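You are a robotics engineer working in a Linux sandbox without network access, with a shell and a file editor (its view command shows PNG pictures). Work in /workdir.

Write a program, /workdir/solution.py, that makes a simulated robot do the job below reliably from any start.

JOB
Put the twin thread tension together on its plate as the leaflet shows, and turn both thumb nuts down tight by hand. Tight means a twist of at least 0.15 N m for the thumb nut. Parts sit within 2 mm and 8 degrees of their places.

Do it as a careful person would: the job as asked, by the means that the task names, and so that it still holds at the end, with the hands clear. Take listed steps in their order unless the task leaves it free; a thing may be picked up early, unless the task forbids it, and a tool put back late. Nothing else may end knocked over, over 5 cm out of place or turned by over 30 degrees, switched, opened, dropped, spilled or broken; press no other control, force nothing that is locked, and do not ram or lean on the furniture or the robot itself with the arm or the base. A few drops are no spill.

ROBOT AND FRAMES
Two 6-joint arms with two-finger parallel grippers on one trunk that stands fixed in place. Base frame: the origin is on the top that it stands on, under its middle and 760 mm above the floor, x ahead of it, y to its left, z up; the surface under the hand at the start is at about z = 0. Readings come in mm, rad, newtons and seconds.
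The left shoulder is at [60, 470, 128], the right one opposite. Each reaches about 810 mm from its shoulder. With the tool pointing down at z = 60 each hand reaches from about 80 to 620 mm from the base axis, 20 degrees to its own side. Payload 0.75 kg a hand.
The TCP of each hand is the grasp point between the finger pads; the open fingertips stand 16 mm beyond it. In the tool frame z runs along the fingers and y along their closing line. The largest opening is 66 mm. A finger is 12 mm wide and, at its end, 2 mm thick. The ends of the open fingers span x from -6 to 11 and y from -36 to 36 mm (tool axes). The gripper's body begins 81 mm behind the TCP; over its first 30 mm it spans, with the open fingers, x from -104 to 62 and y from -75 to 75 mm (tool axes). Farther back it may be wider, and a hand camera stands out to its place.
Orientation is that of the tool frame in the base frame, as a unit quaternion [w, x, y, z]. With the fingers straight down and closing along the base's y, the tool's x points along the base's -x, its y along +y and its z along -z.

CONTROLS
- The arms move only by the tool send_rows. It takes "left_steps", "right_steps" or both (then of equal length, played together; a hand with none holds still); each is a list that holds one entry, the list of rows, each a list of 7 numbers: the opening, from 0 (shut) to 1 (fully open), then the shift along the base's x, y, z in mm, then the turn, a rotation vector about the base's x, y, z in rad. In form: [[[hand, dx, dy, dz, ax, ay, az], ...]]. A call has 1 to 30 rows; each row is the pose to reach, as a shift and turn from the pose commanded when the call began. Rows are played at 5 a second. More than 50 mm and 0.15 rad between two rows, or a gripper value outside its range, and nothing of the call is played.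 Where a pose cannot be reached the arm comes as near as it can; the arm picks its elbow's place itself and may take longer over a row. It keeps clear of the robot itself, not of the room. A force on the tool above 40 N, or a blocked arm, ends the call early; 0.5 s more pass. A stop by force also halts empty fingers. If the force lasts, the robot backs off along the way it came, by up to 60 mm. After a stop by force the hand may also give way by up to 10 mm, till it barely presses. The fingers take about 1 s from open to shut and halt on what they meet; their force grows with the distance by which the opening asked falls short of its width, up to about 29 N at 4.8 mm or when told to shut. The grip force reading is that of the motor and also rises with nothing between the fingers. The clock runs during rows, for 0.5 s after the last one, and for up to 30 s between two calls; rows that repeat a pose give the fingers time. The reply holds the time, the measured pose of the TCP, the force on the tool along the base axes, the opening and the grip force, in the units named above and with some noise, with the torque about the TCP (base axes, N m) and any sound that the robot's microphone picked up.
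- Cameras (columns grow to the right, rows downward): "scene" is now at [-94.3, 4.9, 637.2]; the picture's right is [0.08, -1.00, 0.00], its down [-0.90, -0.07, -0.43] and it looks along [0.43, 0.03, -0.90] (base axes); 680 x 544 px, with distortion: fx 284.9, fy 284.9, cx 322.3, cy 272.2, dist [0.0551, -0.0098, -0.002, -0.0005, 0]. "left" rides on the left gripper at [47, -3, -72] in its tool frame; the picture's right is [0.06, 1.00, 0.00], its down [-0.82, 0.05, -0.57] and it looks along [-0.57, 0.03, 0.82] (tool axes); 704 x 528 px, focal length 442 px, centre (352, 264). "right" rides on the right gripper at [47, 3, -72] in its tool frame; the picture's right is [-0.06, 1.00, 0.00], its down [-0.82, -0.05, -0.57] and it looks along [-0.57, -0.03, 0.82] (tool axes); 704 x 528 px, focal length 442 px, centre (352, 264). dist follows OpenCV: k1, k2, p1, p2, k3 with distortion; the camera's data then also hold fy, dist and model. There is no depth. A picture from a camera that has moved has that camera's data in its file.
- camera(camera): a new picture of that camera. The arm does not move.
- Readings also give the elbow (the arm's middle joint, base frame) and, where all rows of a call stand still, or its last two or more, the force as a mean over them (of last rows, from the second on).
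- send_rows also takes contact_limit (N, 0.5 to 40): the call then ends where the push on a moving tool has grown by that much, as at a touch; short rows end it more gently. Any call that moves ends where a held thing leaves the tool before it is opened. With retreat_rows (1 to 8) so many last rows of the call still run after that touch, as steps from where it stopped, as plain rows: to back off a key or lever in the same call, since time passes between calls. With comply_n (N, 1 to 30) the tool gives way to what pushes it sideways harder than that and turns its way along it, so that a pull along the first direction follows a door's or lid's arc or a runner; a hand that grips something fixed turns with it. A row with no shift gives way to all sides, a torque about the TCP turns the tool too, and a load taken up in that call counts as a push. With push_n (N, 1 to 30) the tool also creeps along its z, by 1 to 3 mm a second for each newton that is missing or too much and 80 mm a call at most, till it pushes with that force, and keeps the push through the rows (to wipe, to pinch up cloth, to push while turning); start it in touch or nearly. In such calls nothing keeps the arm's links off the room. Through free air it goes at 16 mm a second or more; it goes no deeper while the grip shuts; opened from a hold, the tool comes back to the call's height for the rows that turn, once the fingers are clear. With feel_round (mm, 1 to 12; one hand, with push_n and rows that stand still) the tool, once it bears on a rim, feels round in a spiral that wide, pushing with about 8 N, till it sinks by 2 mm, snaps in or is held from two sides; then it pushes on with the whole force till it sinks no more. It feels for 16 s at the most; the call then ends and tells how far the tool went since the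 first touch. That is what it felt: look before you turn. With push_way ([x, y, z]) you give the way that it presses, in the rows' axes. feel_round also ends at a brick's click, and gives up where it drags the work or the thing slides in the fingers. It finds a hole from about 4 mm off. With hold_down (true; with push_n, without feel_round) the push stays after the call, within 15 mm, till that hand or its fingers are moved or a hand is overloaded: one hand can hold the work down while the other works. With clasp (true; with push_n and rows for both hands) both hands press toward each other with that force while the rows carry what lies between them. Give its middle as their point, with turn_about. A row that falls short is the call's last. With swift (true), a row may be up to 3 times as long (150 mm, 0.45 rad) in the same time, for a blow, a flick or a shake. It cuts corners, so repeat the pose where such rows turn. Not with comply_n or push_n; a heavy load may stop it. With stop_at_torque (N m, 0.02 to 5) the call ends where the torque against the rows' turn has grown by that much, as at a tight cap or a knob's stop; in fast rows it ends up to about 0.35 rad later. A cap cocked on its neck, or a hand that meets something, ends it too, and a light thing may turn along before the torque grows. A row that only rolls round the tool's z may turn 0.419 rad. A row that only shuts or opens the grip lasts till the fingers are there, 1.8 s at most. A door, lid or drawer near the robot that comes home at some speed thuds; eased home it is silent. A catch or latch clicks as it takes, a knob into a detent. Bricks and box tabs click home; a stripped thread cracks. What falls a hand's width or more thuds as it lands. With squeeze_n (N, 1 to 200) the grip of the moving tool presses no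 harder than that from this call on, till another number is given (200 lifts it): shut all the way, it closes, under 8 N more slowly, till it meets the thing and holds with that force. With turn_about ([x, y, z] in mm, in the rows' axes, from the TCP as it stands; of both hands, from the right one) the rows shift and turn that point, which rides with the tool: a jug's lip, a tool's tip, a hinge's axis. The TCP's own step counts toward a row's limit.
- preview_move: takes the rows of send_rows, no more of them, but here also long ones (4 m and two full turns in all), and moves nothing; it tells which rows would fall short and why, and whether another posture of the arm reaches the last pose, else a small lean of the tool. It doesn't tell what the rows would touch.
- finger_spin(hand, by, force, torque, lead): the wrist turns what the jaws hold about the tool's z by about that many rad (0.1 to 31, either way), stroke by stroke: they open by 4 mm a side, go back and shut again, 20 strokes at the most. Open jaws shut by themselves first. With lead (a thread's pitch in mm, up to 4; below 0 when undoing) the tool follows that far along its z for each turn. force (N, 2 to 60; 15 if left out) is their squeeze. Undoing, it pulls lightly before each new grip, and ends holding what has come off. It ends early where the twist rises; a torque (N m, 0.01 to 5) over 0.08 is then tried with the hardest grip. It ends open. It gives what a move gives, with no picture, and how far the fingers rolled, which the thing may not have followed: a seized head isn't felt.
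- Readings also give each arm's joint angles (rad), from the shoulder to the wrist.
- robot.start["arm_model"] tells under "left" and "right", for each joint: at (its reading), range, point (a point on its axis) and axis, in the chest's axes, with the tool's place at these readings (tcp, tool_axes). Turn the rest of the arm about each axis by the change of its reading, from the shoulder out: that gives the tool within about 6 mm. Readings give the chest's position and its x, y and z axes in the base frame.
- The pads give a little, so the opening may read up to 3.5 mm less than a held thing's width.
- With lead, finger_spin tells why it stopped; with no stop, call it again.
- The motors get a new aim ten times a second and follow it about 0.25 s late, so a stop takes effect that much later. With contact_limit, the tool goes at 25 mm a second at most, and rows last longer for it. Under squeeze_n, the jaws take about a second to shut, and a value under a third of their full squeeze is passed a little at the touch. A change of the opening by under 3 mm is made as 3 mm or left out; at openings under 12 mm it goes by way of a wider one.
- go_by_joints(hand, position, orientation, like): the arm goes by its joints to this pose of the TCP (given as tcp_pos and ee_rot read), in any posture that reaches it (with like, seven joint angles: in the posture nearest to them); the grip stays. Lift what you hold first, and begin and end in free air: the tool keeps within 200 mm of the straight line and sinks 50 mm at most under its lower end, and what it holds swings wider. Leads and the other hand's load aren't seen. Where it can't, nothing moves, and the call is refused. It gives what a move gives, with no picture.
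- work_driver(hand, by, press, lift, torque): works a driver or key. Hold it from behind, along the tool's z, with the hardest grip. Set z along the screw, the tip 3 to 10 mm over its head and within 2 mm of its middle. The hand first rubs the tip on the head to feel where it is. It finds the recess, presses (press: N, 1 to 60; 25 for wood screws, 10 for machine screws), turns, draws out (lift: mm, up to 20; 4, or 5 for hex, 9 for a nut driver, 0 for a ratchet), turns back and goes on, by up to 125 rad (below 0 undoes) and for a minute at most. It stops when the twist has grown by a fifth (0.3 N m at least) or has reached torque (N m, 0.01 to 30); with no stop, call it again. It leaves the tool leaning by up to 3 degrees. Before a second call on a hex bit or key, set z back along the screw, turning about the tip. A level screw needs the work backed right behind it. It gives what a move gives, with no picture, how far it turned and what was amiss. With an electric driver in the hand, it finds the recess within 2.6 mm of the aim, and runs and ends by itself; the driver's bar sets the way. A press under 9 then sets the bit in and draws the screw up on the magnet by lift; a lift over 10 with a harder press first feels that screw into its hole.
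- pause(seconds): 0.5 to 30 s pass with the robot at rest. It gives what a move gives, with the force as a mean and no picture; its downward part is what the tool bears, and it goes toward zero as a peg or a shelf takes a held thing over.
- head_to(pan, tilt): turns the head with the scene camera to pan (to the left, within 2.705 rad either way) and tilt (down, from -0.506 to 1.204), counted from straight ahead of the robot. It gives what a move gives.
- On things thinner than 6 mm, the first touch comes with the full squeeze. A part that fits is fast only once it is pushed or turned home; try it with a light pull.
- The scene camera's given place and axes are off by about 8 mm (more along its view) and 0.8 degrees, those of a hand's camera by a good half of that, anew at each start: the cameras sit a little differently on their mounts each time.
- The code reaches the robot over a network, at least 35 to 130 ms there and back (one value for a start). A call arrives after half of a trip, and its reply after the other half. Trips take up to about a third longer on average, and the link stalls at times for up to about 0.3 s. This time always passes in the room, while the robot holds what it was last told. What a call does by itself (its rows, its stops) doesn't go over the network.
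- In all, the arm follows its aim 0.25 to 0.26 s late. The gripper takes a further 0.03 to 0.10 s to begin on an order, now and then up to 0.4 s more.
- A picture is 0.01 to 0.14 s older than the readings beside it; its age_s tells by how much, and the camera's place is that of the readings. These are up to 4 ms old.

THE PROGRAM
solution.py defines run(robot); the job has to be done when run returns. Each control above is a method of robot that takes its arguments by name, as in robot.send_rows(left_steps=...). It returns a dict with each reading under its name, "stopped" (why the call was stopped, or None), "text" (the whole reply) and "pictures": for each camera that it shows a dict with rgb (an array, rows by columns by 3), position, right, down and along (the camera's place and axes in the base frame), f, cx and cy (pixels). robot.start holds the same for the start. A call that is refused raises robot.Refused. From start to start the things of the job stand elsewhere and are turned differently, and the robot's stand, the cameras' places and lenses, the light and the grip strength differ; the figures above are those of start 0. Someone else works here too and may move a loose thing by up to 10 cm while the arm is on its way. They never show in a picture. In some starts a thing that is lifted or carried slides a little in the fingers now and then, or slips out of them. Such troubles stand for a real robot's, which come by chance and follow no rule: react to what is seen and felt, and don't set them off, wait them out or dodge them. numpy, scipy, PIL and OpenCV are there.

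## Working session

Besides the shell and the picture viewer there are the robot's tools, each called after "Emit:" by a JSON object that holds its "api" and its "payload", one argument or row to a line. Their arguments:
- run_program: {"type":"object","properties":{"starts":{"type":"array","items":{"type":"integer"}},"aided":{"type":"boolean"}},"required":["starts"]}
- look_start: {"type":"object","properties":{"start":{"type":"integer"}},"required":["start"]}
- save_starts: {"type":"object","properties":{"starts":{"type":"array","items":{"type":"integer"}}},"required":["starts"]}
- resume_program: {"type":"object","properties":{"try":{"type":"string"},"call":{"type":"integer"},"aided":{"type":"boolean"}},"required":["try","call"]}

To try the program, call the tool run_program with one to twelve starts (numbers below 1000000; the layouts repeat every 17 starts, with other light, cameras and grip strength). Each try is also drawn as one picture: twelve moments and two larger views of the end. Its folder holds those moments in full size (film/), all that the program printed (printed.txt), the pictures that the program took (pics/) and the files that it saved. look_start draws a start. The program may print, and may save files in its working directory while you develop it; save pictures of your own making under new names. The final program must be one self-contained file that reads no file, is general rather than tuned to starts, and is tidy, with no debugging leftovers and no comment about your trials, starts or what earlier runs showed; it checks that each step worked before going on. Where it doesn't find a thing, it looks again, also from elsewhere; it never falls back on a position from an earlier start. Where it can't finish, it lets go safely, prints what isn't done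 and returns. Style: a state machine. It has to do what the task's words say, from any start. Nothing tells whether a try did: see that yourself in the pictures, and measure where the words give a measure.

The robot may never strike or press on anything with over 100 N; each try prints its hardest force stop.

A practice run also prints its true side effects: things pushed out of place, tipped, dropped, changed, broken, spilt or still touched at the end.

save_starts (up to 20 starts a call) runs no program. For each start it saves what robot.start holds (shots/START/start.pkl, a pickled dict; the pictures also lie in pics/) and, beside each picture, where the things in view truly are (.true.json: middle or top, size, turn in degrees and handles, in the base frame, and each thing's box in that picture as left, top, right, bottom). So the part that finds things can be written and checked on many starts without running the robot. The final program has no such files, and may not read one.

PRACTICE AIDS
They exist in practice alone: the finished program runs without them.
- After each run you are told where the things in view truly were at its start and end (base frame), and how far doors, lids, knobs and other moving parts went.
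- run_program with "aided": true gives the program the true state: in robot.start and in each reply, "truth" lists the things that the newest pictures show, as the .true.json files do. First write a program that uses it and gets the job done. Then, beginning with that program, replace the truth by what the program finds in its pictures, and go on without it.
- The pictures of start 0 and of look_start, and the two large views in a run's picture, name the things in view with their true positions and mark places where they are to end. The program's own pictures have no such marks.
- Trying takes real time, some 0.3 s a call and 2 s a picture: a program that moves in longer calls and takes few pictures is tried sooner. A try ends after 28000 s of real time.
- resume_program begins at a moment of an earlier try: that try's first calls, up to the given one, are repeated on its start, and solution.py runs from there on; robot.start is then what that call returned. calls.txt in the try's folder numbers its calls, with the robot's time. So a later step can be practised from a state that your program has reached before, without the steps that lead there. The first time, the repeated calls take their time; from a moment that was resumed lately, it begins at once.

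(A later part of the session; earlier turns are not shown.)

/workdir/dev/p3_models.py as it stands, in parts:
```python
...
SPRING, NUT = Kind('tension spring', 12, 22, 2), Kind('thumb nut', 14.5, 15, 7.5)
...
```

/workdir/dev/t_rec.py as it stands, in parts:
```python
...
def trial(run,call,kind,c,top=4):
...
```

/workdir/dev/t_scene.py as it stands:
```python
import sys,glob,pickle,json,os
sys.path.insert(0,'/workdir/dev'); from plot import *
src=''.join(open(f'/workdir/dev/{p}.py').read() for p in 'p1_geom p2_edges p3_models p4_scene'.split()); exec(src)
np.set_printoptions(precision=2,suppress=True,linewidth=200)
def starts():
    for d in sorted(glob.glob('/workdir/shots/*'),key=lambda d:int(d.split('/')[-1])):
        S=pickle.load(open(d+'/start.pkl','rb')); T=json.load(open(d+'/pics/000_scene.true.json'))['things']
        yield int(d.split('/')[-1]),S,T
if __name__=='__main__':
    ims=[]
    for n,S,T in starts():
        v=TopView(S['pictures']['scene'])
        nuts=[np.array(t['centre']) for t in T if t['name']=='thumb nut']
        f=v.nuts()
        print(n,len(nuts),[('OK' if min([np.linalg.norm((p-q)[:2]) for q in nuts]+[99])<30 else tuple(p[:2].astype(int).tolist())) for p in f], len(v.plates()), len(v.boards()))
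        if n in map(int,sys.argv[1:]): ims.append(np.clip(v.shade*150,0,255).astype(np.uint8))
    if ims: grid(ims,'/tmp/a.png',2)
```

Emit:
{"api": "run_program", "payload": {
  "starts": [0,1,3,5,6,7,8,9],
  "aided": true
}}

```text
start 0: the program ran to its end; ended at 1749 s after 676 calls; force stops 0; side effects: none; picture: runs/026_start0/film.png
truly, at the start (base frame, mm): felt pad middle [163.0, 237.0, 24.0], turned -92.0 degrees; tension disc middle [165.0, 307.0, 24.0], turned -92.0 degrees; tension disc middle [233.0, 235.0, 24.0], turned -92.0 degrees; tension spring middle [235.0, 305.0, 33.0], turned -92.0 degrees; felt pad middle [263.0, -183.0, 24.0], turned -76.0 degrees; tension disc middle [178.0, -133.0, 24.0], turned -76.0 degrees; tension disc middle [246.0, -115.0, 24.0], turned -76.0 degrees; tension spring middle [195.0, -200.0, 33.0], turned -76.0 degrees; thumb nut middle [133.0, 111.0, 8.0], turned 0.0 degrees; thumb nut middle [153.0, -292.0, 8.0], turned 61.0 degrees; leaflet middle [457.0, 20.0, 133.0], turned -99.0 degrees; peg board middle [220.0, -158.0, 14.0], turned -76.0 degrees; peg board middle [199.0, 271.0, 14.0], turned -92.0 degrees
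truly, at the end (base frame, mm): felt pad middle [230.0, 66.0, 48.0], turned -107.0 degrees; tension disc middle [230.0, 66.0, 56.0], turned -42.0 degrees; tension disc middle [230.0, 66.0, 52.0], turned 5.0 degrees; tension spring middle [-292.0, 182.0, -750.0], turned 134.0 degrees; felt pad middle [230.0, -7.0, 48.0], turned -166.0 degrees; tension disc middle [229.0, -6.0, 56.0], turned -137.0 degrees; tension disc middle [230.0, -6.0, 52.0], turned 16.0 degrees; tension spring middle [230.0, -5.0, 69.0], turned 94.0 degrees; thumb nut middle [230.0, 66.0, 93.0], turned 180.0 degrees; thumb nut middle [230.0, -6.0, 93.0], turned 3.0 degrees; peg board middle [200.0, 276.0, 14.0], turned -92.0 degrees; peg board middle [221.0, -159.0, 14.0], turned -75.0 degrees; large red heel lift middle [187.0, -630.0, 23.0], turned -90.0 degrees; leaflet middle [399.0, -640.0, 133.0], turned -90.0 degrees; large brown heel lift middle [185.0, -720.0, 23.0], turned -90.0 degrees; lift board middle [188.0, -720.0, 10.0], turned -90.0 degrees
left felt pad: DROP mode 2 at [215. 112. 134.]
right felt pad: DROP mode 0 at [ 271. -185.   51.]
right tension disc: DROP mode 1 at [249. -98. 132.]
left tension spring: DROP mode 2 at [230.  71. 123.]
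left tension spring: it is not on the stud
left tension spring: it is not to be found
left tension spring: it is not to be found
FAILED left tension spring
right tension spring: DROP mode 1 at [ 207. -173.  132.]
right tension spring: it is set down to be taken anew
right tension spring: it is set down to be taken anew
left thumb nut: DROP mode 1 at [162.  96. 133.]
left thumb nut: it is not where it was expected
left thumb nut: it is set down to be taken anew
cpu 806 calls 676

start 1: the program ran to its end; ended at 1519 s after 660 calls; force stops 0; side effects: none; picture: runs/026_start1/film.png
truly, at the start (base frame, mm): felt pad middle [82.0, 133.0, 24.0], turned -119.0 degrees; tension disc middle [117.0, 194.0, 24.0], turned -119.0 degrees; tension disc middle [144.0, 99.0, 24.0], turned -119.0 degrees; tension spring middle [178.0, 160.0, 33.0], turned -119.0 degrees; felt pad middle [193.0, -280.0, 24.0], turned -97.0 degrees; tension disc middle [132.0, -202.0, 24.0], turned -97.0 degrees; tension disc middle [202.0, -211.0, 24.0], turned -97.0 degrees; tension spring middle [124.0, -272.0, 33.0], turned -97.0 degrees; thumb nut middle [154.0, 27.0, 8.0], turned -90.0 degrees; thumb nut middle [286.0, -247.0, 8.0], turned 2.0 degrees; leaflet middle [478.0, 22.0, 133.0], turned -81.0 degrees; peg board middle [163.0, -241.0, 14.0], turned -97.0 degrees; peg board middle [130.0, 146.0, 14.0], turned -119.0 degrees; leaflet middle [399.0, -690.0, 133.0], turned -90.0 degrees
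truly, at the end (base frame, mm): felt pad middle [230.0, 15.0, 48.0], turned -60.0 degrees; tension disc middle [230.0, 16.0, 56.0], turned -42.0 degrees; tension disc middle [230.0, 16.0, 52.0], turned -42.0 degrees; tension spring middle [230.0, 16.0, 69.0], turned 70.0 degrees; felt pad middle [229.0, -56.0, 48.0], turned 40.0 degrees; tension disc middle [229.0, -56.0, 56.0], turned 135.0 degrees; tension disc middle [230.0, -56.0, 52.0], turned -135.0 degrees; tension spring middle [230.0, -56.0, 69.0], turned 67.0 degrees; thumb nut middle [230.0, 16.0, 93.0], turned -60.0 degrees; thumb nut middle [230.0, -56.0, 93.0], turned -90.0 degrees; peg board middle [163.0, -241.0, 14.0], turned -97.0 degrees; peg board middle [131.0, 147.0, 14.0], turned -119.0 degrees; large red heel lift middle [187.0, -680.0, 23.0], turned -90.0 degrees; leaflet middle [399.0, -690.0, 133.0], turned -90.0 degrees; large brown heel lift middle [185.0, -770.0, 23.0], turned -90.0 degrees; lift board middle [188.0, -770.0, 10.0], turned -90.0 degrees
left felt pad: DROP mode 0 at [ 90. 133.  51.]
right felt pad: DROP mode 2 at [225. -55. 124.]
right felt pad: it is not on the stud
left tension spring: DROP mode 1 at [205.  96. 132.]
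left tension spring: the fingers did not close on it
left tension spring: the fingers did not close on it
left tension spring: the fingers did not close on it
left tension spring: it is set down to be taken anew
right tension spring: DROP mode 2 at [225. -57. 120.]
right tension spring: it is not on the stud
left thumb nut: DROP mode 0 at [167.  14.  41.]
right thumb nut: DROP mode 0 at [ 274. -241.   39.]
cpu 605 calls 660

start 3: the program ran to its end; ended at 1722 s after 766 calls; force stops 2, the hardest at 47 N; side effects: none; picture: runs/026_start3/film.png
truly, at the start (base frame, mm): felt pad middle [216.0, 261.0, 24.0], turned -90.0 degrees; tension disc middle [216.0, 331.0, 24.0], turned -90.0 degrees; tension disc middle [286.0, 260.0, 24.0], turned -90.0 degrees; tension spring middle [286.0, 330.0, 33.0], turned -90.0 degrees; felt pad middle [287.0, -158.0, 24.0], turned -101.0 degrees; tension disc middle [232.0, -75.0, 24.0], turned -101.0 degrees; tension disc middle [301.0, -89.0, 24.0], turned -101.0 degrees; tension spring middle [218.0, -144.0, 33.0], turned -101.0 degrees; thumb nut middle [305.0, 90.0, 8.0], turned -7.0 degrees; thumb nut middle [142.0, -218.0, 8.0], turned 68.0 degrees; peg board middle [260.0, -117.0, 14.0], turned -101.0 degrees; peg board middle [251.0, 295.0, 14.0], turned -90.0 degrees; leaflet middle [496.0, 93.0, 133.0], turned -96.0 degrees
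truly, at the end (base frame, mm): felt pad middle [230.0, 116.0, 48.0], turned -163.0 degrees; tension disc middle [230.0, 116.0, 56.0], turned -75.0 degrees; tension disc middle [230.0, 116.0, 52.0], turned 4.0 degrees; tension spring middle [286.0, 402.0, 10.0], turned 133.0 degrees; felt pad middle [230.0, 44.0, 48.0], turned 73.0 degrees; tension disc middle [230.0, 44.0, 56.0], turned 133.0 degrees; tension disc middle [230.0, 44.0, 52.0], turned 163.0 degrees; tension spring middle [230.0, 44.0, 69.0], turned 123.0 degrees; thumb nut middle [230.0, 116.0, 93.0], turned 65.0 degrees; thumb nut middle [230.0, 44.0, 93.0], turned -31.0 degrees; peg board middle [252.0, 296.0, 14.0], turned -90.0 degrees; large red heel lift middle [187.0, -580.0, 23.0], turned -90.0 degrees; leaflet middle [399.0, -590.0, 133.0], turned -90.0 degrees; peg board middle [261.0, -115.0, 14.0], turned -101.0 degrees; large brown heel lift middle [185.0, -670.0, 23.0], turned -90.0 degrees; lift board middle [188.0, -670.0, 10.0], turned -90.0 degrees
left felt pad: DROP mode 1 at [230. 154. 132.]
left felt pad: the left arm was stopped: stopped in row 23 (left hand): the held thing left the tool; the commanded pose is now the measured one
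left felt pad: it is not on the stud
right felt pad: DROP mode 1 at [270. -57. 133.]
left tension spring: DROP mode 0 at [289. 324.  54.]
left tension spring: the left arm was stopped: stopped in row 3 (left hand): the force on the tool passed its limit at 40 N (the readings are from after the stop); the commanded pose is now the measured one
left tension spring: it is not where it was expected
left tension spring: it is not where it was expected
left tension spring: the left arm was stopped: stopped in row 9 (left hand): the force on the tool passed its limit at 47 N (the readings are from after the stop); the commanded pose is now the measured one
left tension spring: it is not where it was expected
left tension spring: it is not where it was expected
left tension spring: it is not where it was expected
left tension spring: it is not where it was expected
FAILED left tension spring
right tension spring: DROP mode 0 at [ 228. -140.   50.]
right tension spring: it is not where it was expected
right tension spring: it is not where it was expected
right tension spring: it is set down to be taken anew
right tension spring: it is not where it was expected
left thumb nut: DROP mode 0 at [304.  84.  38.]
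right thumb nut: DROP mode 2 at [241.  44. 128.]
right thumb nut: it is not on the stud
right thumb nut: it is set down to be taken anew
cpu 677 calls 766

start 5: the program ran to its end; ended at 1280 s after 595 calls; force stops 0; side effects: none; picture: runs/026_start5/film.png
truly, at the start (base frame, mm): felt pad middle [268.0, 154.0, 24.0], turned -102.0 degrees; tension disc middle [283.0, 222.0, 24.0], turned -102.0 degrees; tension disc middle [336.0, 139.0, 24.0], turned -102.0 degrees; tension spring middle [351.0, 207.0, 33.0], turned -102.0 degrees; felt pad middle [332.0, -276.0, 24.0], turned -80.0 degrees; tension disc middle [250.0, -219.0, 24.0], turned -80.0 degrees; tension disc middle [319.0, -207.0, 24.0], turned -80.0 degrees; tension spring middle [263.0, -288.0, 33.0], turned -80.0 degrees; thumb nut middle [301.0, 305.0, 8.0], turned 85.0 degrees; thumb nut middle [93.0, -340.0, 8.0], turned 176.0 degrees; peg board middle [310.0, 180.0, 14.0], turned -102.0 degrees; leaflet middle [525.0, 36.0, 133.0], turned -94.0 degrees; peg board middle [291.0, -247.0, 14.0], turned -80.0 degrees
truly, at the end (base frame, mm): felt pad middle [280.0, -34.0, 48.0], turned -105.0 degrees; tension disc middle [280.0, -35.0, 56.0], turned 0.0 degrees; tension disc middle [280.0, -34.0, 52.0], turned -11.0 degrees; tension spring middle [280.0, -34.0, 69.0], turned -68.0 degrees; felt pad middle [280.0, -106.0, 48.0], turned -164.0 degrees; tension disc middle [280.0, -106.0, 56.0], turned 133.0 degrees; tension disc middle [280.0, -106.0, 52.0], turned -166.0 degrees; tension spring middle [280.0, -106.0, 69.0], turned -171.0 degrees; thumb nut middle [280.0, -34.0, 93.0], turned 171.0 degrees; thumb nut middle [280.0, -106.0, 93.0],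 turned 142.0 degrees; peg board middle [291.0, -246.0, 14.0], turned -80.0 degrees; peg board middle [311.0, 179.0, 14.0], turned -102.0 degrees; large red heel lift middle [237.0, -730.0, 23.0], turned -90.0 degrees; leaflet middle [449.0, -740.0, 133.0], turned -90.0 degrees
left felt pad: DROP mode 1 at [269.  63. 132.]
right tension disc: DROP mode 0 at [ 316. -203.   56.]
right tension disc: DROP mode 1 at [ 253. -195.  132.]
left tension spring: DROP mode 2 at [277. -32. 140.]
left tension spring: it is not on the stud
left tension spring: it is set down to be taken anew
right tension spring: DROP mode 0 at [ 261. -285.   53.]
left thumb nut: DROP mode 1 at [285. 102. 134.]
right thumb nut: DROP mode 1 at [ 199. -204.  134.]
cpu 461 calls 595

start 6: the program ran to its end; ended at 1388 s after 607 calls; force stops 0; side effects: tension disc0 on the floor; picture: runs/026_start6/film.png
truly, at the start (base frame, mm): felt pad middle [92.0, 172.0, 24.0], turned -81.0 degrees; tension disc middle [81.0, 241.0, 24.0], turned -81.0 degrees; tension disc middle [162.0, 183.0, 24.0], turned -81.0 degrees; tension spring middle [150.0, 252.0, 33.0], turned -81.0 degrees; felt pad middle [218.0, -216.0, 24.0], turned -81.0 degrees; tension disc middle [138.0, -158.0, 24.0], turned -81.0 degrees; tension disc middle [207.0, -147.0, 24.0], turned -81.0 degrees; tension spring middle [149.0, -227.0, 33.0], turned -81.0 degrees; thumb nut middle [288.0, 151.0, 8.0], turned -94.0 degrees; thumb nut middle [305.0, -343.0, 8.0], turned 73.0 degrees; leaflet middle [451.0, -21.0, 133.0], turned -97.0 degrees; peg board middle [121.0, 212.0, 14.0], turned -81.0 degrees; peg board middle [178.0, -187.0, 14.0], turned -81.0 degrees
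truly, at the end (base frame, mm): felt pad middle [230.0, 66.0, 48.0], turned 44.0 degrees; tension disc middle [230.0, 66.0, 52.0], turned -92.0 degrees; tension spring middle [230.0, 65.0, 65.0], turned 65.0 degrees; felt pad middle [230.0, -6.0, 48.0], turned 146.0 degrees; tension disc middle [230.0, -6.0, 56.0], turned 134.0 degrees; tension disc middle [230.0, -6.0, 52.0], turned -137.0 degrees; tension spring middle [230.0, -6.0, 69.0], turned -177.0 degrees; thumb nut middle [230.0, 66.0, 93.0], turned 107.0 degrees; thumb nut middle [230.0, -6.0, 93.0], turned -16.0 degrees; peg board middle [122.0, 212.0, 14.0], turned -80.0 degrees; peg board middle [178.0, -187.0, 14.0], turned -81.0 degrees; large red heel lift middle [187.0, -630.0, 23.0], turned -90.0 degrees; leaflet middle [399.0, -640.0, 133.0], turned -90.0 degrees; large brown heel lift middle [185.0, -720.0, 23.0], turned -90.0 degrees; lift board middle [188.0, -720.0, 10.0], turned -90.0 degrees; leaflet middle [451.0, -21.0, 133.0], turned -97.0 degrees
right felt pad: DROP mode 1 at [220.  -1. 127.]
right felt pad: it is not on the stud
left tension disc: DROP mode 2 at [223.  68. 121.]
left tension disc: it is not on the stud
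left tension disc: DROP mode 2 at [198.  94. 133.]
left tension disc: it is not to be found
left tension disc: it is not to be found
FAILED left tension disc
left tension spring: DROP mode 0 at [141. 248.  53.]
left tension spring: it is not where it was expected
left tension spring: it is not where it was expected
left tension spring: it is set down to be taken anew
right tension spring: DROP mode 0 at [ 140. -219.   54.]
left thumb nut: DROP mode 2 at [224.  63. 133.]
left thumb nut: it is not on the stud
right thumb nut: DROP mode 0 at [ 300. -332.   40.]
cpu 602 calls 607

start 7: the program ran to its end; ended at 1703 s after 726 calls; force stops 1, the hardest at 48 N; side effects: none; picture: runs/026_start7/film.png
truly, at the start (base frame, mm): felt pad middle [155.0, 216.0, 24.0], turned -85.0 degrees; tension disc middle [149.0, 286.0, 24.0], turned -85.0 degrees; tension disc middle [225.0, 222.0, 24.0], turned -85.0 degrees; tension spring middle [219.0, 291.0, 33.0], turned -85.0 degrees; felt pad middle [262.0, -271.0, 24.0], turned -113.0 degrees; tension disc middle [225.0, -179.0, 24.0], turned -113.0 degrees; tension disc middle [289.0, -206.0, 24.0], turned -113.0 degrees; tension spring middle [198.0, -244.0, 33.0], turned -113.0 degrees; thumb nut middle [29.0, 294.0, 8.0], turned 90.0 degrees; thumb nut middle [89.0, -217.0, 8.0], turned -49.0 degrees; leaflet middle [479.0, 141.0, 133.0], turned -84.0 degrees; peg board middle [243.0, -225.0, 14.0], turned -113.0 degrees; peg board middle [187.0, 254.0, 14.0], turned -85.0 degrees
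truly, at the end (base frame, mm): felt pad middle [230.0, 66.0, 48.0], turned 40.0 degrees; tension disc middle [230.0, 66.0, 56.0], turned 32.0 degrees; tension disc middle [230.0, 66.0, 52.0], turned -4.0 degrees; tension spring middle [230.0, 66.0, 69.0], turned -162.0 degrees; felt pad middle [230.0, -6.0, 48.0], turned 165.0 degrees; tension disc middle [230.0, -6.0, 56.0], turned 135.0 degrees; tension disc middle [230.0, -6.0, 52.0], turned 157.0 degrees; tension spring middle [230.0, -6.0, 69.0], turned 90.0 degrees; thumb nut middle [230.0, 66.0, 93.0], turned -130.0 degrees; thumb nut middle [124.0, -173.0, 8.0], turned 135.0 degrees; peg board middle [179.0, 255.0, 14.0], turned -85.0 degrees; peg board middle [244.0, -224.0, 14.0], turned -113.0 degrees; large red heel lift middle [187.0, -630.0, 23.0], turned -90.0 degrees; leaflet middle [399.0, -640.0, 133.0], turned -90.0 degrees; leaflet middle [479.0, 141.0, 133.0], turned -84.0 degrees; lift board middle [188.0, -720.0, 10.0], turned -90.0 degrees
left tension spring: DROP mode 1 at [220. 235. 133.]
right tension spring: DROP mode 1 at [238. -14. 122.]
right tension spring: it is not on the stud
right tension spring: it is set down to be taken anew
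right tension spring: it is not where it was expected
left thumb nut: DROP mode 1 at [234.  67. 136.]
left thumb nut: it is not on the stud
right thumb nut: DROP mode 1 at [212. -45. 135.]
right thumb nut: it is set down to be taken anew
right thumb nut: it is set down to be taken anew
right thumb nut: the right arm was stopped: stopped in row 3 (right hand): the force on the tool passed its limit at 48 N (the readings are from after the stop); the commanded pose is now the measured one
right thumb nut: the right arm was stopped: out of reach
right thumb nut: it is set down to be taken anew
right thumb nut: it is set down to be taken anew
right thumb nut: it is set down to be taken anew
right thumb nut: it is set down to be taken anew
FAILED right thumb nut
cpu 783 calls 726

start 8: the program ran to its end; ended at 1216 s after 574 calls; force stops 0; side effects: none; picture: runs/026_start8/film.png
truly, at the start (base frame, mm): felt pad middle [235.0, 109.0, 24.0], turned -73.0 degrees; tension disc middle [215.0, 176.0, 24.0], turned -73.0 degrees; tension disc middle [302.0, 130.0, 24.0], turned -73.0 degrees; tension spring middle [282.0, 197.0, 33.0], turned -73.0 degrees; felt pad middle [295.0, -336.0, 24.0], turned -86.0 degrees; tension disc middle [220.0, -271.0, 24.0], turned -86.0 degrees; tension disc middle [290.0, -266.0, 24.0], turned -86.0 degrees; tension spring middle [225.0, -340.0, 33.0], turned -86.0 degrees; thumb nut middle [220.0, 267.0, 8.0], turned 21.0 degrees; thumb nut middle [50.0, -341.0, 8.0], turned 36.0 degrees; leaflet middle [475.0, -107.0, 133.0], turned -84.0 degrees; peg board middle [259.0, 153.0, 14.0], turned -73.0 degrees; peg board middle [257.0, -303.0, 14.0], turned -86.0 degrees
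truly, at the end (base frame, mm): felt pad middle [280.0, -34.0, 48.0], turned 40.0 degrees; tension disc middle [280.0, -34.0, 56.0], turned 10.0 degrees; tension disc middle [280.0, -34.0, 52.0], turned 40.0 degrees; tension spring middle [280.0, -34.0, 69.0], turned 63.0 degrees; felt pad middle [280.0, -106.0, 48.0], turned 176.0 degrees; tension disc middle [280.0, -106.0, 56.0], turned -133.0 degrees; tension disc middle [280.0, -106.0, 52.0], turned 134.0 degrees; tension spring middle [280.0, -106.0, 69.0], turned 116.0 degrees; thumb nut middle [280.0, -34.0, 93.0], turned 88.0 degrees; thumb nut middle [280.0, -106.0, 93.0], turned -57.0 degrees; peg board middle [257.0, -303.0, 14.0], turned -86.0 degrees; peg board middle [258.0, 153.0, 14.0], turned -73.0 degrees; leaflet middle [475.0, -107.0, 133.0], turned -84.0 degrees; large red heel lift middle [237.0, -730.0, 23.0], turned -90.0 degrees; leaflet middle [449.0, -740.0, 133.0], turned -90.0 degrees
left tension disc: DROP mode 1 at [232. 139. 133.]
left tension spring: DROP mode 1 at [289. -12. 132.]
left tension spring: it is not on the stud
left tension spring: it is set down to be taken anew
right tension spring: DROP mode 1 at [ 243. -293.  134.]
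right tension spring: it is set down to be taken anew
left thumb nut: DROP mode 0 at [227. 267.  40.]
cpu 494 calls 574

start 9: the program ran to its end; ended at 1145 s after 558 calls; force stops 0; side effects: none; picture: runs/026_start9/film.png
truly, at the start (base frame, mm): felt pad middle [199.0, 189.0, 24.0], turned -81.0 degrees; tension disc middle [188.0, 259.0, 24.0], turned -81.0 degrees; tension disc middle [268.0, 201.0, 24.0], turned -81.0 degrees; tension spring middle [257.0, 270.0, 33.0], turned -81.0 degrees; felt pad middle [203.0, -235.0, 24.0], turned -90.0 degrees; tension disc middle [133.0, -165.0, 24.0], turned -90.0 degrees; tension disc middle [203.0, -165.0, 24.0], turned -90.0 degrees; tension spring middle [133.0, -235.0, 33.0], turned -90.0 degrees; thumb nut middle [29.0, 159.0, 8.0], turned 148.0 degrees; thumb nut middle [258.0, -358.0, 8.0], turned 68.0 degrees; peg board middle [228.0, 230.0, 14.0], turned -81.0 degrees; leaflet middle [462.0, 31.0, 133.0], turned -84.0 degrees; peg board middle [168.0, -200.0, 14.0], turned -90.0 degrees
truly, at the end (base frame, mm): felt pad middle [230.0, 16.0, 48.0], turned 47.0 degrees; tension disc middle [230.0, 16.0, 56.0], turned 41.0 degrees; tension disc middle [230.0, 16.0, 52.0], turned 82.0 degrees; tension spring middle [230.0, 17.0, 69.0], turned 22.0 degrees; felt pad middle [230.0, -56.0, 48.0], turned -136.0 degrees; tension disc middle [230.0, -56.0, 56.0], turned 140.0 degrees; tension disc middle [230.0, -56.0, 52.0], turned -130.0 degrees; tension spring middle [230.0, -55.0, 69.0], turned 155.0 degrees; thumb nut middle [230.0, 16.0, 93.0], turned 172.0 degrees; thumb nut middle [230.0, -56.0, 93.0], turned -99.0 degrees; peg board middle [228.0, 229.0,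 14.0], turned -81.0 degrees; peg board middle [168.0, -199.0, 14.0], turned -90.0 degrees; large red heel lift middle [187.0, -680.0, 23.0], turned -90.0 degrees; leaflet middle [399.0, -690.0, 133.0], turned -90.0 degrees; large brown heel lift middle [185.0, -770.0, 23.0], turned -90.0 degrees; leaflet middle [462.0, 31.0, 133.0], turned -84.0 degrees
left felt pad: DROP mode 0 at [194. 186.  53.]
right felt pad: DROP mode 1 at [ 202. -227.  126.]
left tension disc: DROP mode 1 at [233.  33. 131.]
left tension disc: it is not on the stud
left tension spring: DROP mode 0 at [253. 264.  53.]
right tension spring: DROP mode 0 at [ 130. -228.   55.]
left thumb nut: DROP mode 1 at [ 30. 155.  86.]
right thumb nut: DROP mode 2 at [226. -50. 136.]
right thumb nut: it is not on the stud
cpu 408 calls 558
```

```bash
cd /workdir; n=$(grep -n "left tension spring: DROP" runs/026_start3/trace.txt | cut -d: -f1); sed -n "$n,+135p" runs/026_start3/trace.txt | cut -c1-200 | sed 's/daim.*at \[/at [/' | grep -v -E "board_outline|fit part_outline" | head -120
```

```text
#340 left tension spring: DROP mode 0 at [289. 324.  54.]
== #340 left tension spring retreat t=642.2
   #341 l ease n=1 at [289.3 324.3  54. ] F [ 0.8  1.2 -2. ] w 0.0 err 
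   #342 l set_f n=1 at [289.5 324.3  54.1] F [ 0.4  0.7 -0.4] w 40.0 err 
   #343 l move n=8 at [290.  324.2 132.3] F [ 2.  -0.9 -6.6] w 40.0 err [ 0.49 -0.04  0.26]
   #344 go_by_joints 
== #344 left tension spring park t=648.4
   #345 l move n=22 at [220.  369.9 201. ] F [ 2.5 -2.  -5.1] w 65.9 err [-0.01 -0.09  1.01]
== #345 left tension spring survey t=654.0
   #347 scene
TRUTH [([286.0, 402.0, 10.0], 133.0, 104)]
== #347 left tension spring find_boards t=654.0
== #347 left tension spring read_board t=654.0
   #348 l move n=19 at [249.3 335.8 169.9] F [-5.7  5.1 -3.3] w 65.9 err [ 0.58 -0.16
== #349 left tension spring search t=661.1
   #350 REACH [299.69 341.     0.  ] yaw -0.64 lean 0.00
   #351 l move n=14 at [263.4 369.  144.5] F [-0.5 -1.1  5.1] w 65.9 err [-0.33  0.99 -0.52]
   #353 REACH [295.3  395.16   3.47] yaw -0.61 lean 0.00
   #354 l move n=6 at [258.3 421.2 148.5] F [ 8.1 -2.7  0.5] w 65.9 err [-0.08  0.34  0.01]
   #355 RECOGNISE near [299.69 341.     0.  ] (array([291.86, 392.69,  -2.39]), array([-0.27, -0.28,  0.92]))
== #355 left tension spring take t=678.5
   #356 REACH [291.31 392.13  -0.55] yaw -2.27 lean 0.35
   #357 l move n=25 at [276.3 374.5  51.7] F [ 1.1 -0.6  6. ] w 40.0 err [-0.52 -0.58  0.79]
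   #358 fit outline 0.74/37 at [295.42 400.62  -2.75] moved [ 3.56  7.94 -0.36] tilt [-18.06 -11.82] 22
   #359 l move n=7 at [289.5 393.3  15.4] F [-0.5 -1.7  6.2] w 40.0 err [0.81 0.25 0.57]
   #360 fit outline 0.67/38 at [294.42 400.4   -3.54] moved [-0.99 -0.22 -0.79] tilt [-21.27  -8.39] 24
   #361 l nudge n=2 at [289.5 393.1  15.2] F [-3.7 -1.5 24.3] w 40.3 err 
   #362 l nudge n=2 at [289.6 392.8  15.1] F [-13.3   1.5  35.9] w 40.7 err 
   #363 !! stopped in row 3 (left hand): the force on the tool passed its limit at 40 N (the readings are from after the stop); the commanded pose is now the measured one
   #363 l nudge n=2 at [289.7 392.7  15.5] F [-1.8 -3.   8.5] w 40.7 err 
#363 left tension spring: the left arm was stopped: stopped in row 3 (left hand): the force on the tool passed its limit at 40 N (the readings are from after the stop); the commanded pose is now the m
== #363 left tension spring retreat t=694.8
   #364 l ease n=1 at [289.5 392.9  15.6] F [ 1.3  0.2 -2.9] w 40.3 err 
   #365 l set_f n=1 at [290.1 392.4  15.9] F [ 2.  -1.1 -3.9] w 50.4 err 
   #366 l move n=11 at [290.8 391.5 134.9] F [ 1.4 -0.2 -7.4] w 50.4 err [ 0.66 -0.91  2.86]
   #367 go_by_joints 
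== #367 left tension spring park t=701.1
   #368 l move n=29 at [220.  371.  200.2] F [ 7.1 -2.7  2.2] w 65.9 err [-0.02  0.97  0.22]
== #368 left tension spring survey t=708.0
   #370 scene
TRUTH [([286.0, 402.0, 10.0], 133.0, 104)]
== #370 left tension spring find_boards t=708.0
== #370 left tension spring read_board t=708.0
   #371 l move n=11 at [218.5 324.5 169.5] F [ 0.3 -0.1  5.4] w 65.9 err [-1.49 -0.32 -0.47]
== #372 left tension spring search t=713.8
   #373 REACH [299.69 341.     0.  ] yaw -0.49 lean 0.00
   #374 l move n=8 at [259.9 363.8 145.7] F [-0.3 -1.   4.8] w 65.9 err [-0.16  1.51  0.72]
   #376 REACH [288.14 395.74   4.75] yaw -0.01 lean 0.00
   #377 l move n=9 at [242.1 397.  149.5] F [ 7.2 -4.   0.7] w 65.9 err [-1.06  0.61 -0.28]
   #378 RECOGNISE near [299.69 341.     0.  ] (array([284.21, 385.14,   6.99]), array([ 0.52,  0.85, -0.04]))
== #378 left tension spring take t=730.8
   #379 REACH [285.25 386.84   6.9 ] yaw -2.15 lean 0.35
   #381 l move n=31 at [272.9 367.9  54.3] F [ 0.8 -0.7  5.3] w 40.0 err [-0.73 -1.39 -0.25
   #382 fit outline 0.60/41 at [285.63 386.92   2.97] moved [ 1.42  1.78 -4.01] tilt [30.33 48.6 ] 89
   #383 l move n=7 at [281.6 380.6  14.7] F [-0.7 -3.5  8.7] w 40.0 err [-0.64 -1.34 -0.3 ]
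   #384 fit outline 0.54/38 at [286.99 387.79  -0.62] moved [ 1.36  0.88 -3.6 ] tilt [32.22 47.35] 88
#384 left tension spring: it is not where it was expected
== #384 left tension spring retreat t=743.7
   #385 l ease n=1 at [281.4 380.6  14.7] F [-2.6  3.  -2.8] w 40.0 err 
   #386 l set_f n=1 at [281.7 380.2  14.9] F [ 0.6  0.2 -0.5] w 50.0 err 
   #387 l move n=11 at [281.3 380.6 132.4] F [ 0.3  0.8 -7.1] w 50.0 err [-0.4   0.4   0.42]
   #388 go_by_joints 
== #388 left tension spring park t=750.6
   #389 l move n=28 at [219.8 370.6 199.7] F [ 6.6 -4.4  3.4] w 65.9 err [-0.18  0.63 -0.26]
== #389 left tension spring survey t=757.3
   #391 scene
TRUTH [([286.0, 402.0, 10.0], 133.0, 104)]
== #391 left tension spring find_boards t=757.3
== #391 left tension spring read_board t=757.3
   #392 l move n=15 at [233.3 333.2 169.5] F [-0.8  1.7  2.9] w 65.9 err [-0.04  0.26 -0.47
== #393 left tension spring search t=763.6
   #394 REACH [299.69 341.     0.  ] yaw -0.34 lean 0.00
   #395 l move n=13 at [256.6 355.5 144.3] F [ 0.3 -0.3  4.7] w 65.9 err [-0.73 -0.66 -0.68]
   #397 REACH [288.47 386.55  11.01] yaw -0.35 lean 0.00
   #398 l move n=5 at [245.1 399.6 155.8] F [ 7.1 -3.6  2.1] w 65.9 err [-1.14 -2.38 -0.2 ]
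   #399 RECOGNISE near [299.69 341.     0.  ] (array([291.39, 393.53,   1.24]), array([-0.2 , -0.33,  0.92]))
== #399 left tension spring take t=779.5
   #400 REACH [290.99 392.87   3.09] yaw -2.12 lean 0.35
   #401 l move n=27 at [280.  372.3  56. ] F [ 0.9 -1.6  6.6] w 40.0 err [ 0.74 -1.46
   #402 fit outline 0.59/35 at [288.03 403.6   -3.42] moved [-3.35 10.07 -4.66] tilt [-13.87 -20.05] 25
#402 left tension spring: it is not where it was expected
== #402 left tension spring retreat t=786.6
   #403 l ease n=1 at [279.7 372.2  55.7] F [-3.6  3.1 -2.5] w 40.0 err 
   #404 l set_f n=1 at [279.6 372.1  55.7] F [-0.4 -1.6 -1.3] w 50.0 err 
   #405 l move n=8 at [278.9 371.6 131. ] F [ 1.2 -0.8 -7.1] w 50.0 err [-0.74 -0.57 -1.02]
   #406 go_by_joints 
== #406 left tension spring park t=793.1
   #407 l move n=27 at [219.1 370.9 199.5] F [ 5.8 -3.7  1.9] w 65.9 err [-0.94  0.85 -0.54]
== #407 left tension spring survey t=799.3
   #409 scene
TRUTH [([286.0, 402.0, 10.0], 133.0, 104)]
== #409 left tension spring find_boards t=799.3
== #409 left tension spring read_board t=799.3
   #410 l move n=19 at [248.9 335.6 169.7] F [-4.8  4.7 -2.5] w 65.9 err [ 0.15 -0.4 
== #411 left tension spring search t=806.1
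   #412 REACH [299.69 341.     0.  ] yaw -0.34 lean 0.00
   #413 l move n=17 at [257.7 356.8 143.4] F [ 1.1 -1.2  3.3] w 65.9 err [ 0.37  0.66 -1.62]
   #415 REACH [290.78 389.18  14.72] yaw -0.64 lean 0.00
   #416 l move n=7 at [253.2 414.9 159.7] F [ 8.1 -4.3  0.9] w 65.9 err [-1.41 -1.03 -0.04]
   #417 RECOGNISE near [299.69 341.     0.  ] (array([285.61, 388.52,   3.78]), array([0.46, 0.89, 0.07]))
== #417 left tension spring take t=820.7
   #418 REACH [286.53 390.29   3.92] yaw -1.99 lean 0.35
   #419 l move n=22 at [277.3 371.2  51.3] F [ 1.6 -1.2  5.3] w 40.0 err [-0.71  0.12 -0.3 ]
   #420 fit outline 0.68/48 at [286.3  388.87 -10.67] moved [  0.69   0.35 -14.45] tilt [18.87 53.4 ] 81
   #421 !! stopped in row 9 (left hand): the force on the tool passed its limit at 47 N (the readings are from after the stop); the commanded pose is now the measured one
   #421 l move n=8 at [282.6 380.   14. ] F [-1.6 -1.5  5.9] w 40.7 err [-1.09 -3.43 12.4 ]
#421 left tension spring: the left arm was stopped: stopped in row 9 (left hand): the force on the tool passed its limit at 47 N (the readings are from after the stop); the commanded pose is now the m
== #421 left tension spring retreat t=830.5
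   #422 l ease n=1 at [282.5 380.   14.1] F [-3.4  1.  -0.6] w 40.7 err 
   #423 l set_f n=1 at [283.2 379.6  14.5] F [ 0.5  0.  -4.6] w 50.8 err 
   #424 l move n=11 at [285.3 378.  134.6] F [ 1.3  0.  -7.3] w 50.8 err [ 2.13 -1.61  2.63]
   #425 go_by_joints 
== #425 left tension spring park t=836.9
   #426 l move n=26 at [218.6 371.1 199.8] F [ 5.3 -5.9  2.8] w 65.5 err [-1.41  1.05 -0.23]
== #426 left tension spring survey t=842.9
   #428 scene
TRUTH [([286.0, 402.0, 10.0], 133.0, 104)]
== #428 left tension spring find_boards t=842.9
== #428 left tension spring read_board t=842.9
   #429 l move n=11 at [220.  325.1 169.1] F [0.3 1.1 2.5] w 65.5 err [ 0.    0.34 -0.92]
```

```bash
cd /workdir; python dev/show.py 026_start3 352 355 358 382 -c 2 --raw; ls runs/026_start3/pics | sed -n '1,3p'
```

```text
000_left.json
000_left.png
000_right.json
```

View /tmp/a.png

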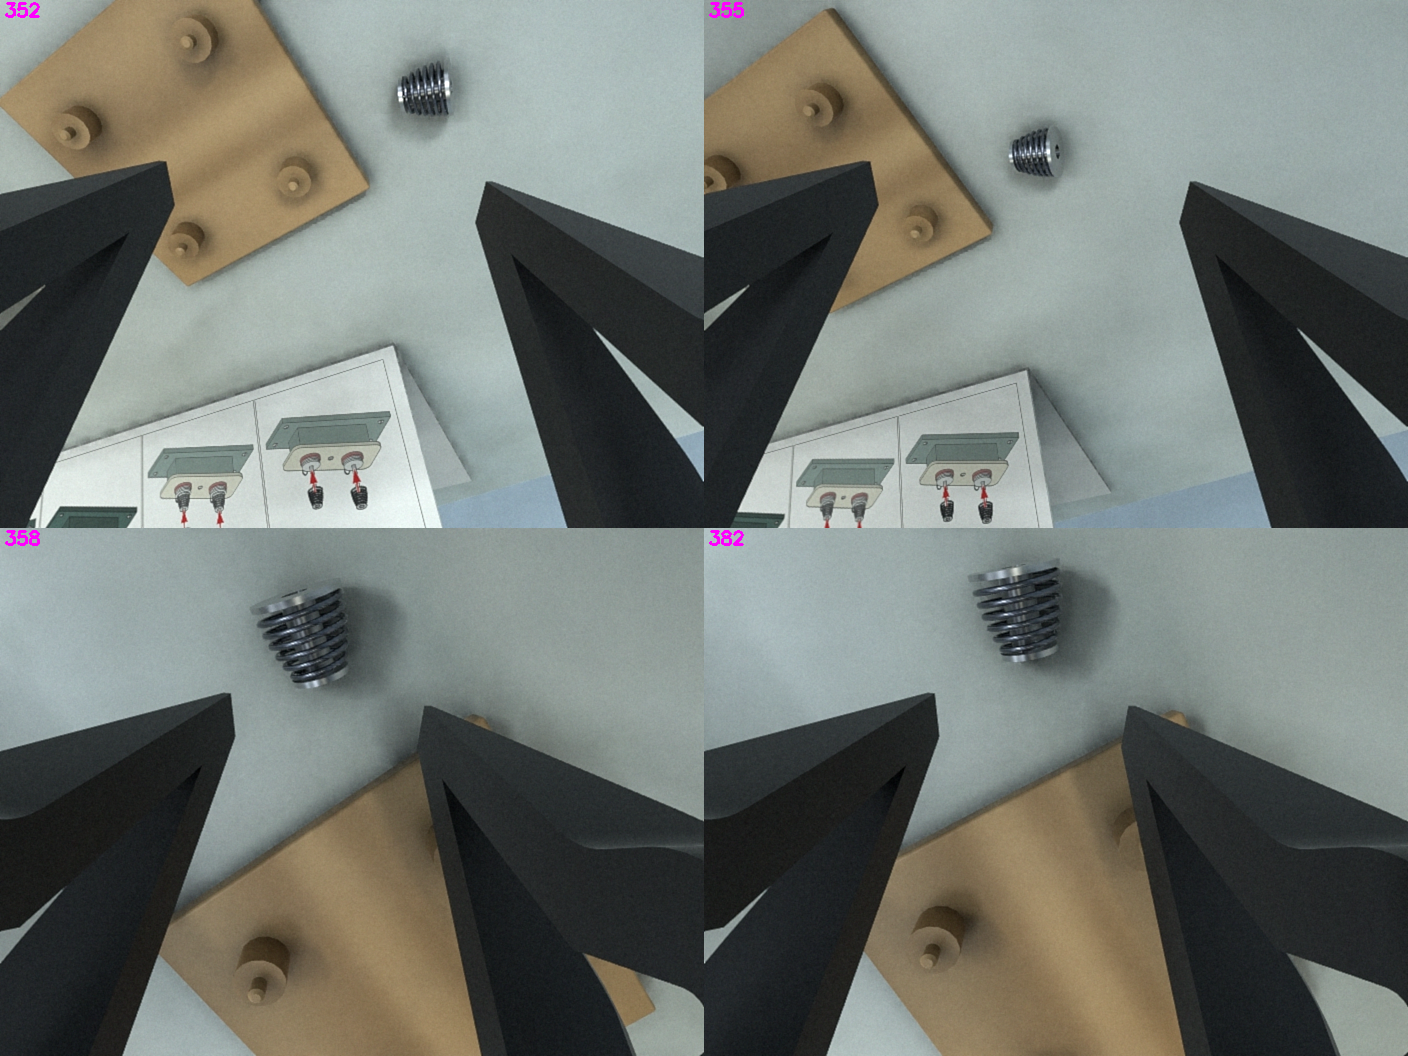

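```bash
cd /workdir; cat dev/t_rec.py; cat dev/t_found.py; cat dev/common.py dev/runs.py | head -80
```

```text
import sys; sys.path.insert(0,'/workdir/dev')
from t_fit import *
np.set_printoptions(precision=2,suppress=True,linewidth=200)
def trial(run,call,kind,c,top=4):
    L=load_run(run); shot,eye=get_shot(L,call); mid=kind.height/2*Z; out=[]
    for k,axes in enumerate(attitudes(kind)):
        g=frame((*c[:2],0),axes)@frame(-mid); g=lifted(g,c[2]-lowest(kind,g))
        m,p=find_coils(shot,g,80) if kind is SPRING else (1,g)
        f=shot.fit(partial(part_outline,kind),p,(1,2,0.08),mid) if kind is SPRING else shot.fit(partial(part_outline,kind),p,(15,2,0.08),mid,80)
        out.append((f.score*f.share*m*m,k,m,f.share,f.score,carry(f.pose,mid),math.degrees(math.acos(f.pose[2,2]))))
    print(run,call)
    for o in [out[0]]+sorted(out,key=lambda o:-o[0])[:top]: print('   merit %.1f att %d match %.2f share %.2f score %.0f'%o[:5],o[5],round(o[6]))
if __name__=='__main__':
    for run,calls,c in (('022_start5',(428,431),(120,204,3)),('022_start8',(291,294),(344,57,3))):
        for call in calls: trial(run,call,SPRING,c)
"""t_found.py run:call ... : the hover picture with the recognised pose and the next picture"""
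import sys; sys.path.insert(0,'/workdir/dev')
from t_fit import *
def crop(L,call,kind,pose,c,txt,size=170,out=280):
    shot,_=get_shot(L,call); u,v=shot.pixels(np.array([c],float))[0]; k=out/size
    im=cv2.resize(cv2.getRectSubPix(image(L,call),(size,size),(float(u),float(v))),(out,out),interpolation=cv2.INTER_CUBIC)
    if pose is not None:
        for p in shot.lay(partial(part_outline,kind),pose)[1]: cv2.circle(im,tuple(np.round((p-(u,v)+size/2)*k).astype(int)),1,(0,255,0),-1)
    cv2.putText(im,txt,(2,14),0,0.5,(255,0,255),1); return im
def truth_at(L,call,kind):
    S=[s for s in L['scenes'] if s['call']<call]; first=[s['call']+2 for s in L['states'] if s['name']=='survey' and s['rest']['troubles']==0 and s['call']<call][-1]
    T=lambda s:[t for t in s['truth'] if t['name']==kind.name]
    B=T([s for s in S if s['call']==first][0]); new=[t for t in T(S[-1]) if min([np.linalg.norm(np.subtract(t['centre'],b['centre'])) for b in B]+[9])>2]
    return new[0] if new else None
if __name__=='__main__':
  ims=[]
  for r in sorted(glob.glob('/workdir/runs/'+sys.argv[1])):
    L=load_run(r.split('/')[-1]); txt=open(r+'/trace.txt').read(); seen=set()
    for f in L.get('found',[]):
        if f['pose'] is None: continue
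        kind=KINDS[f['kind']]; nxt=[s['call'] for s in L['shots'] if s['call']>f['call']][:3]
        bad=[c for c in nxt if re.search(f'^#{c} .*not where',txt,re.M)]
        t=truth_at(L,f['call'],kind)
        if not bad or t is None: continue
        key=(f['kind'],f['side'],sum(1 for x in seen if x[:2]==(f['kind'],f['side'])))
        if key[2]>=1: continue
        seen.add(key); mid=carry(f['pose'],kind.height/2*Z)
        print(r[-1],f['call'],bad[0],kind.name,t['centre'],t['tilt'],'found',mid,round(math.degrees(math.acos(f['pose'][2,2]))))
        ims+=[crop(L,f['call'],kind,f['pose'],mid,f"{r[-1]}#{f['call']}"),crop(L,bad[0],kind,f['pose'],mid,f"#{bad[0]}",300)]
  grid(ims,'/tmp/a.png',6)
import pickle,sys,time,glob,json
sys.path.insert(0,'/workdir/dev'); from plot import *; from viz import *; from kin import *
np.set_printoptions(precision=2,suppress=True,linewidth=200)
def darkmask(s):
    dark=(s.rgb.max(axis=2)<62)&(np.ptp(s.rgb,axis=2)<14); dark=cv2.morphologyEx(dark.astype(np.uint8),cv2.MORPH_OPEN,np.ones((5,5))); s.blocked=cv2.dilate(dark,np.ones((15,15)))
from runs import *
import glob,gzip,pickle,cv2,json,re,numpy as np
def find_run(r):
    g=sorted(glob.glob(f'/workdir/runs/{r}')) or sorted(glob.glob(f'/workdir/runs/{r}*')); return g[0]
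def load_run(r):
    run=find_run(r); L=pickle.load(gzip.open(run+'/log.pkl.gz'))
    files=sorted([f for f in glob.glob(run+'/pics/*.png') if not f.split('/')[-1].startswith('000') and 'scene' not in f],key=lambda f:int(f.split('/')[-1].split('_')[0]))
    files=files[len(files)-len(L['shots']):]
    L['file']={s['call']:f for s,f in zip(L['shots'],files)}; L['shot']={s['call']:s for s in L['shots']}; L['run']=run
    return L
def image(L,c): return np.ascontiguousarray(cv2.imread(L['file'][c])[...,::-1])
def picture(L,c):
    r=L['shot'][c]['read']
    return dict(rgb=image(L,c),f=L['shot'][c].get('f',442.4),cx=352,cy=264,position=r[:3,3],right=r[:3,0],down=r[:3,1],along=r[:3,2])
```

```bash
cd /workdir; head -30 dev/t_fit.py; cat > /tmp/t1.py <<'E'
import sys; sys.path.insert(0,'/workdir/dev')
from t_rec import *
for call in (352,355,375,378): trial('026_start3',call,SPRING,(288,400,3),6)
E
python /tmp/t1.py
```

```text
import sys,time; sys.path.insert(0,'/workdir/dev')
from t_scene import *
from runs import *
exec(open('/workdir/dev/p5_arm.py').read())
KINDS={k.name:k for k in LEAFLET_ORDER}
def get_shot(L,c):
    s=L['shot'][c]; eye=s['pose']@s['mount']; shot=Shot(picture(L,c),eye)
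    for side in (1,-1): shot.block(carry(s['pose'],np.vstack([finger_corners(s['width'],side,r) for r in (0,70)])))
    return shot,eye
def pix(shot,p): return shot.project(carry(inverse(shot.camera),np.atleast_2d(p)))
if __name__=='__main__':
  t0=time.time(); n=0; sh=[]
  for run in sys.argv[1:]:
    L=load_run(run); prev=None
    for f in L['fits']:
        st=f['tag'].split()[-1]; first=st=='take' and prev!='take'; prev=st
        shot=None
        if first:
            kind=KINDS[' '.join(f['tag'].split()[1:-1])]; shot,eye=get_shot(L,f['call'])
            fit=shot.fit(partial(part_outline,kind),eye@f['expected'],(5,4,0.005),np.zeros(3),30)
        elif st=='seek_on_board' and f['name']=='board_outline' and n%3==0:
            shot,eye=get_shot(L,f['call']); fit=shot.fit(board_outline,eye@f['expected'],(15,12,0.06),150*Z,130)
        if shot is None: continue
        n+=1; d=np.linalg.norm((fit.pose-eye@f['T'])[:3,3]); sh.append(fit.share)
        if d>1 or fit.share<0.75: print(run,f['call'],f['tag'],'old %.2f new %.2f d %.1f'%(f['share'],fit.share,d))
  print(n,(time.time()-t0)/n,np.percentile(sh,[0,5,50]))
026_start3 352
   merit 0.9 att 0 match 0.23 share 0.55 score 30 [296.58 398.66  15.3 ] 5
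   merit 23.4 att 16 match 0.71 share 0.76 score 61 [288.05 399.53  11.88] 104
   merit 14.4 att 15 match 0.65 share 0.68 score 49 [287.67 398.59  10.42] 100
   merit 10.9 att 2 match 0.60 share 0.68 score 45 [290.36 403.36  17.67] 23
   merit 10.6 att 8 match 0.64 share 0.61 score 42 [285.97 396.18  13.  ] 104
   merit 8.6 att 9 match 0.64 share 0.52 score 40 [285.89 396.32  12.43] 105
   merit 8.1 att 17 match 0.60 share 0.56 score 40 [286.54 401.29  13.2 ] 114
026_start3 355
   merit 0.6 att 0 match 0.20 share 0.51 score 32 [294.92 393.01  18.48] 7
   merit 16.9 att 16 match 0.63 share 0.74 score 57 [286.71 401.82  12.21] 108
   merit 10.3 att 15 match 0.57 share 0.66 score 48 [287.54 400.63  11.99] 100
   merit 7.8 att 17 match 0.54 share 0.63 score 43 [285.74 402.69  13.33] 103
   merit 7.4 att 4 match 0.49 share 0.72 score 42 [286.6  393.35  19.53] 10
   merit 7.3 att 8 match 0.56 share 0.58 score 40 [285.6  398.25  13.48] 96
   merit 6.3 att 7 match 0.54 share 0.55 score 40 [283.01 397.79  14.79] 107
026_start3 375
   merit 2.6 att 0 match 0.31 share 0.68 score 41 [291.47 394.98  13.59] 2
   merit 30.7 att 16 match 0.71 share 0.86 score 71 [287.65 397.55  10.57] 102
   merit 25.6 att 15 match 0.66 share 0.89 score 66 [287.3  397.54  11.2 ] 102
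   merit 11.3 att 8 match 0.65 share 0.63 score 43 [286.53 394.29  13.67] 102
   merit 11.2 att 9 match 0.66 share 0.61 score 43 [285.07 395.41  12.43] 101
   merit 8.6 att 17 match 0.60 share 0.60 score 40 [287.03 401.    13.09] 110
   merit 7.1 att 2 match 0.63 share 0.49 score 37 [290.78 405.04  18.73] 22
026_start3 378
   merit 1.4 att 0 match 0.21 share 0.68 score 45 [290.86 394.3   13.9 ] 4
   merit 28.0 att 16 match 0.67 share 0.88 score 70 [286.24 397.61  11.23] 104
   merit 21.2 att 15 match 0.59 share 0.89 score 68 [285.79 397.62  11.96] 103
   merit 11.9 att 8 match 0.64 share 0.65 score 45 [285.3  394.65  12.26] 97
   merit 11.1 att 9 match 0.63 share 0.63 score 44 [284.7  394.86  11.85] 102
   merit 10.3 att 17 match 0.59 share 0.65 score 45 [285.3  398.96  14.47] 113
   merit 8.6 att 3 match 0.51 share 0.74 score 45 [287.45 401.91  18.88] 22
```

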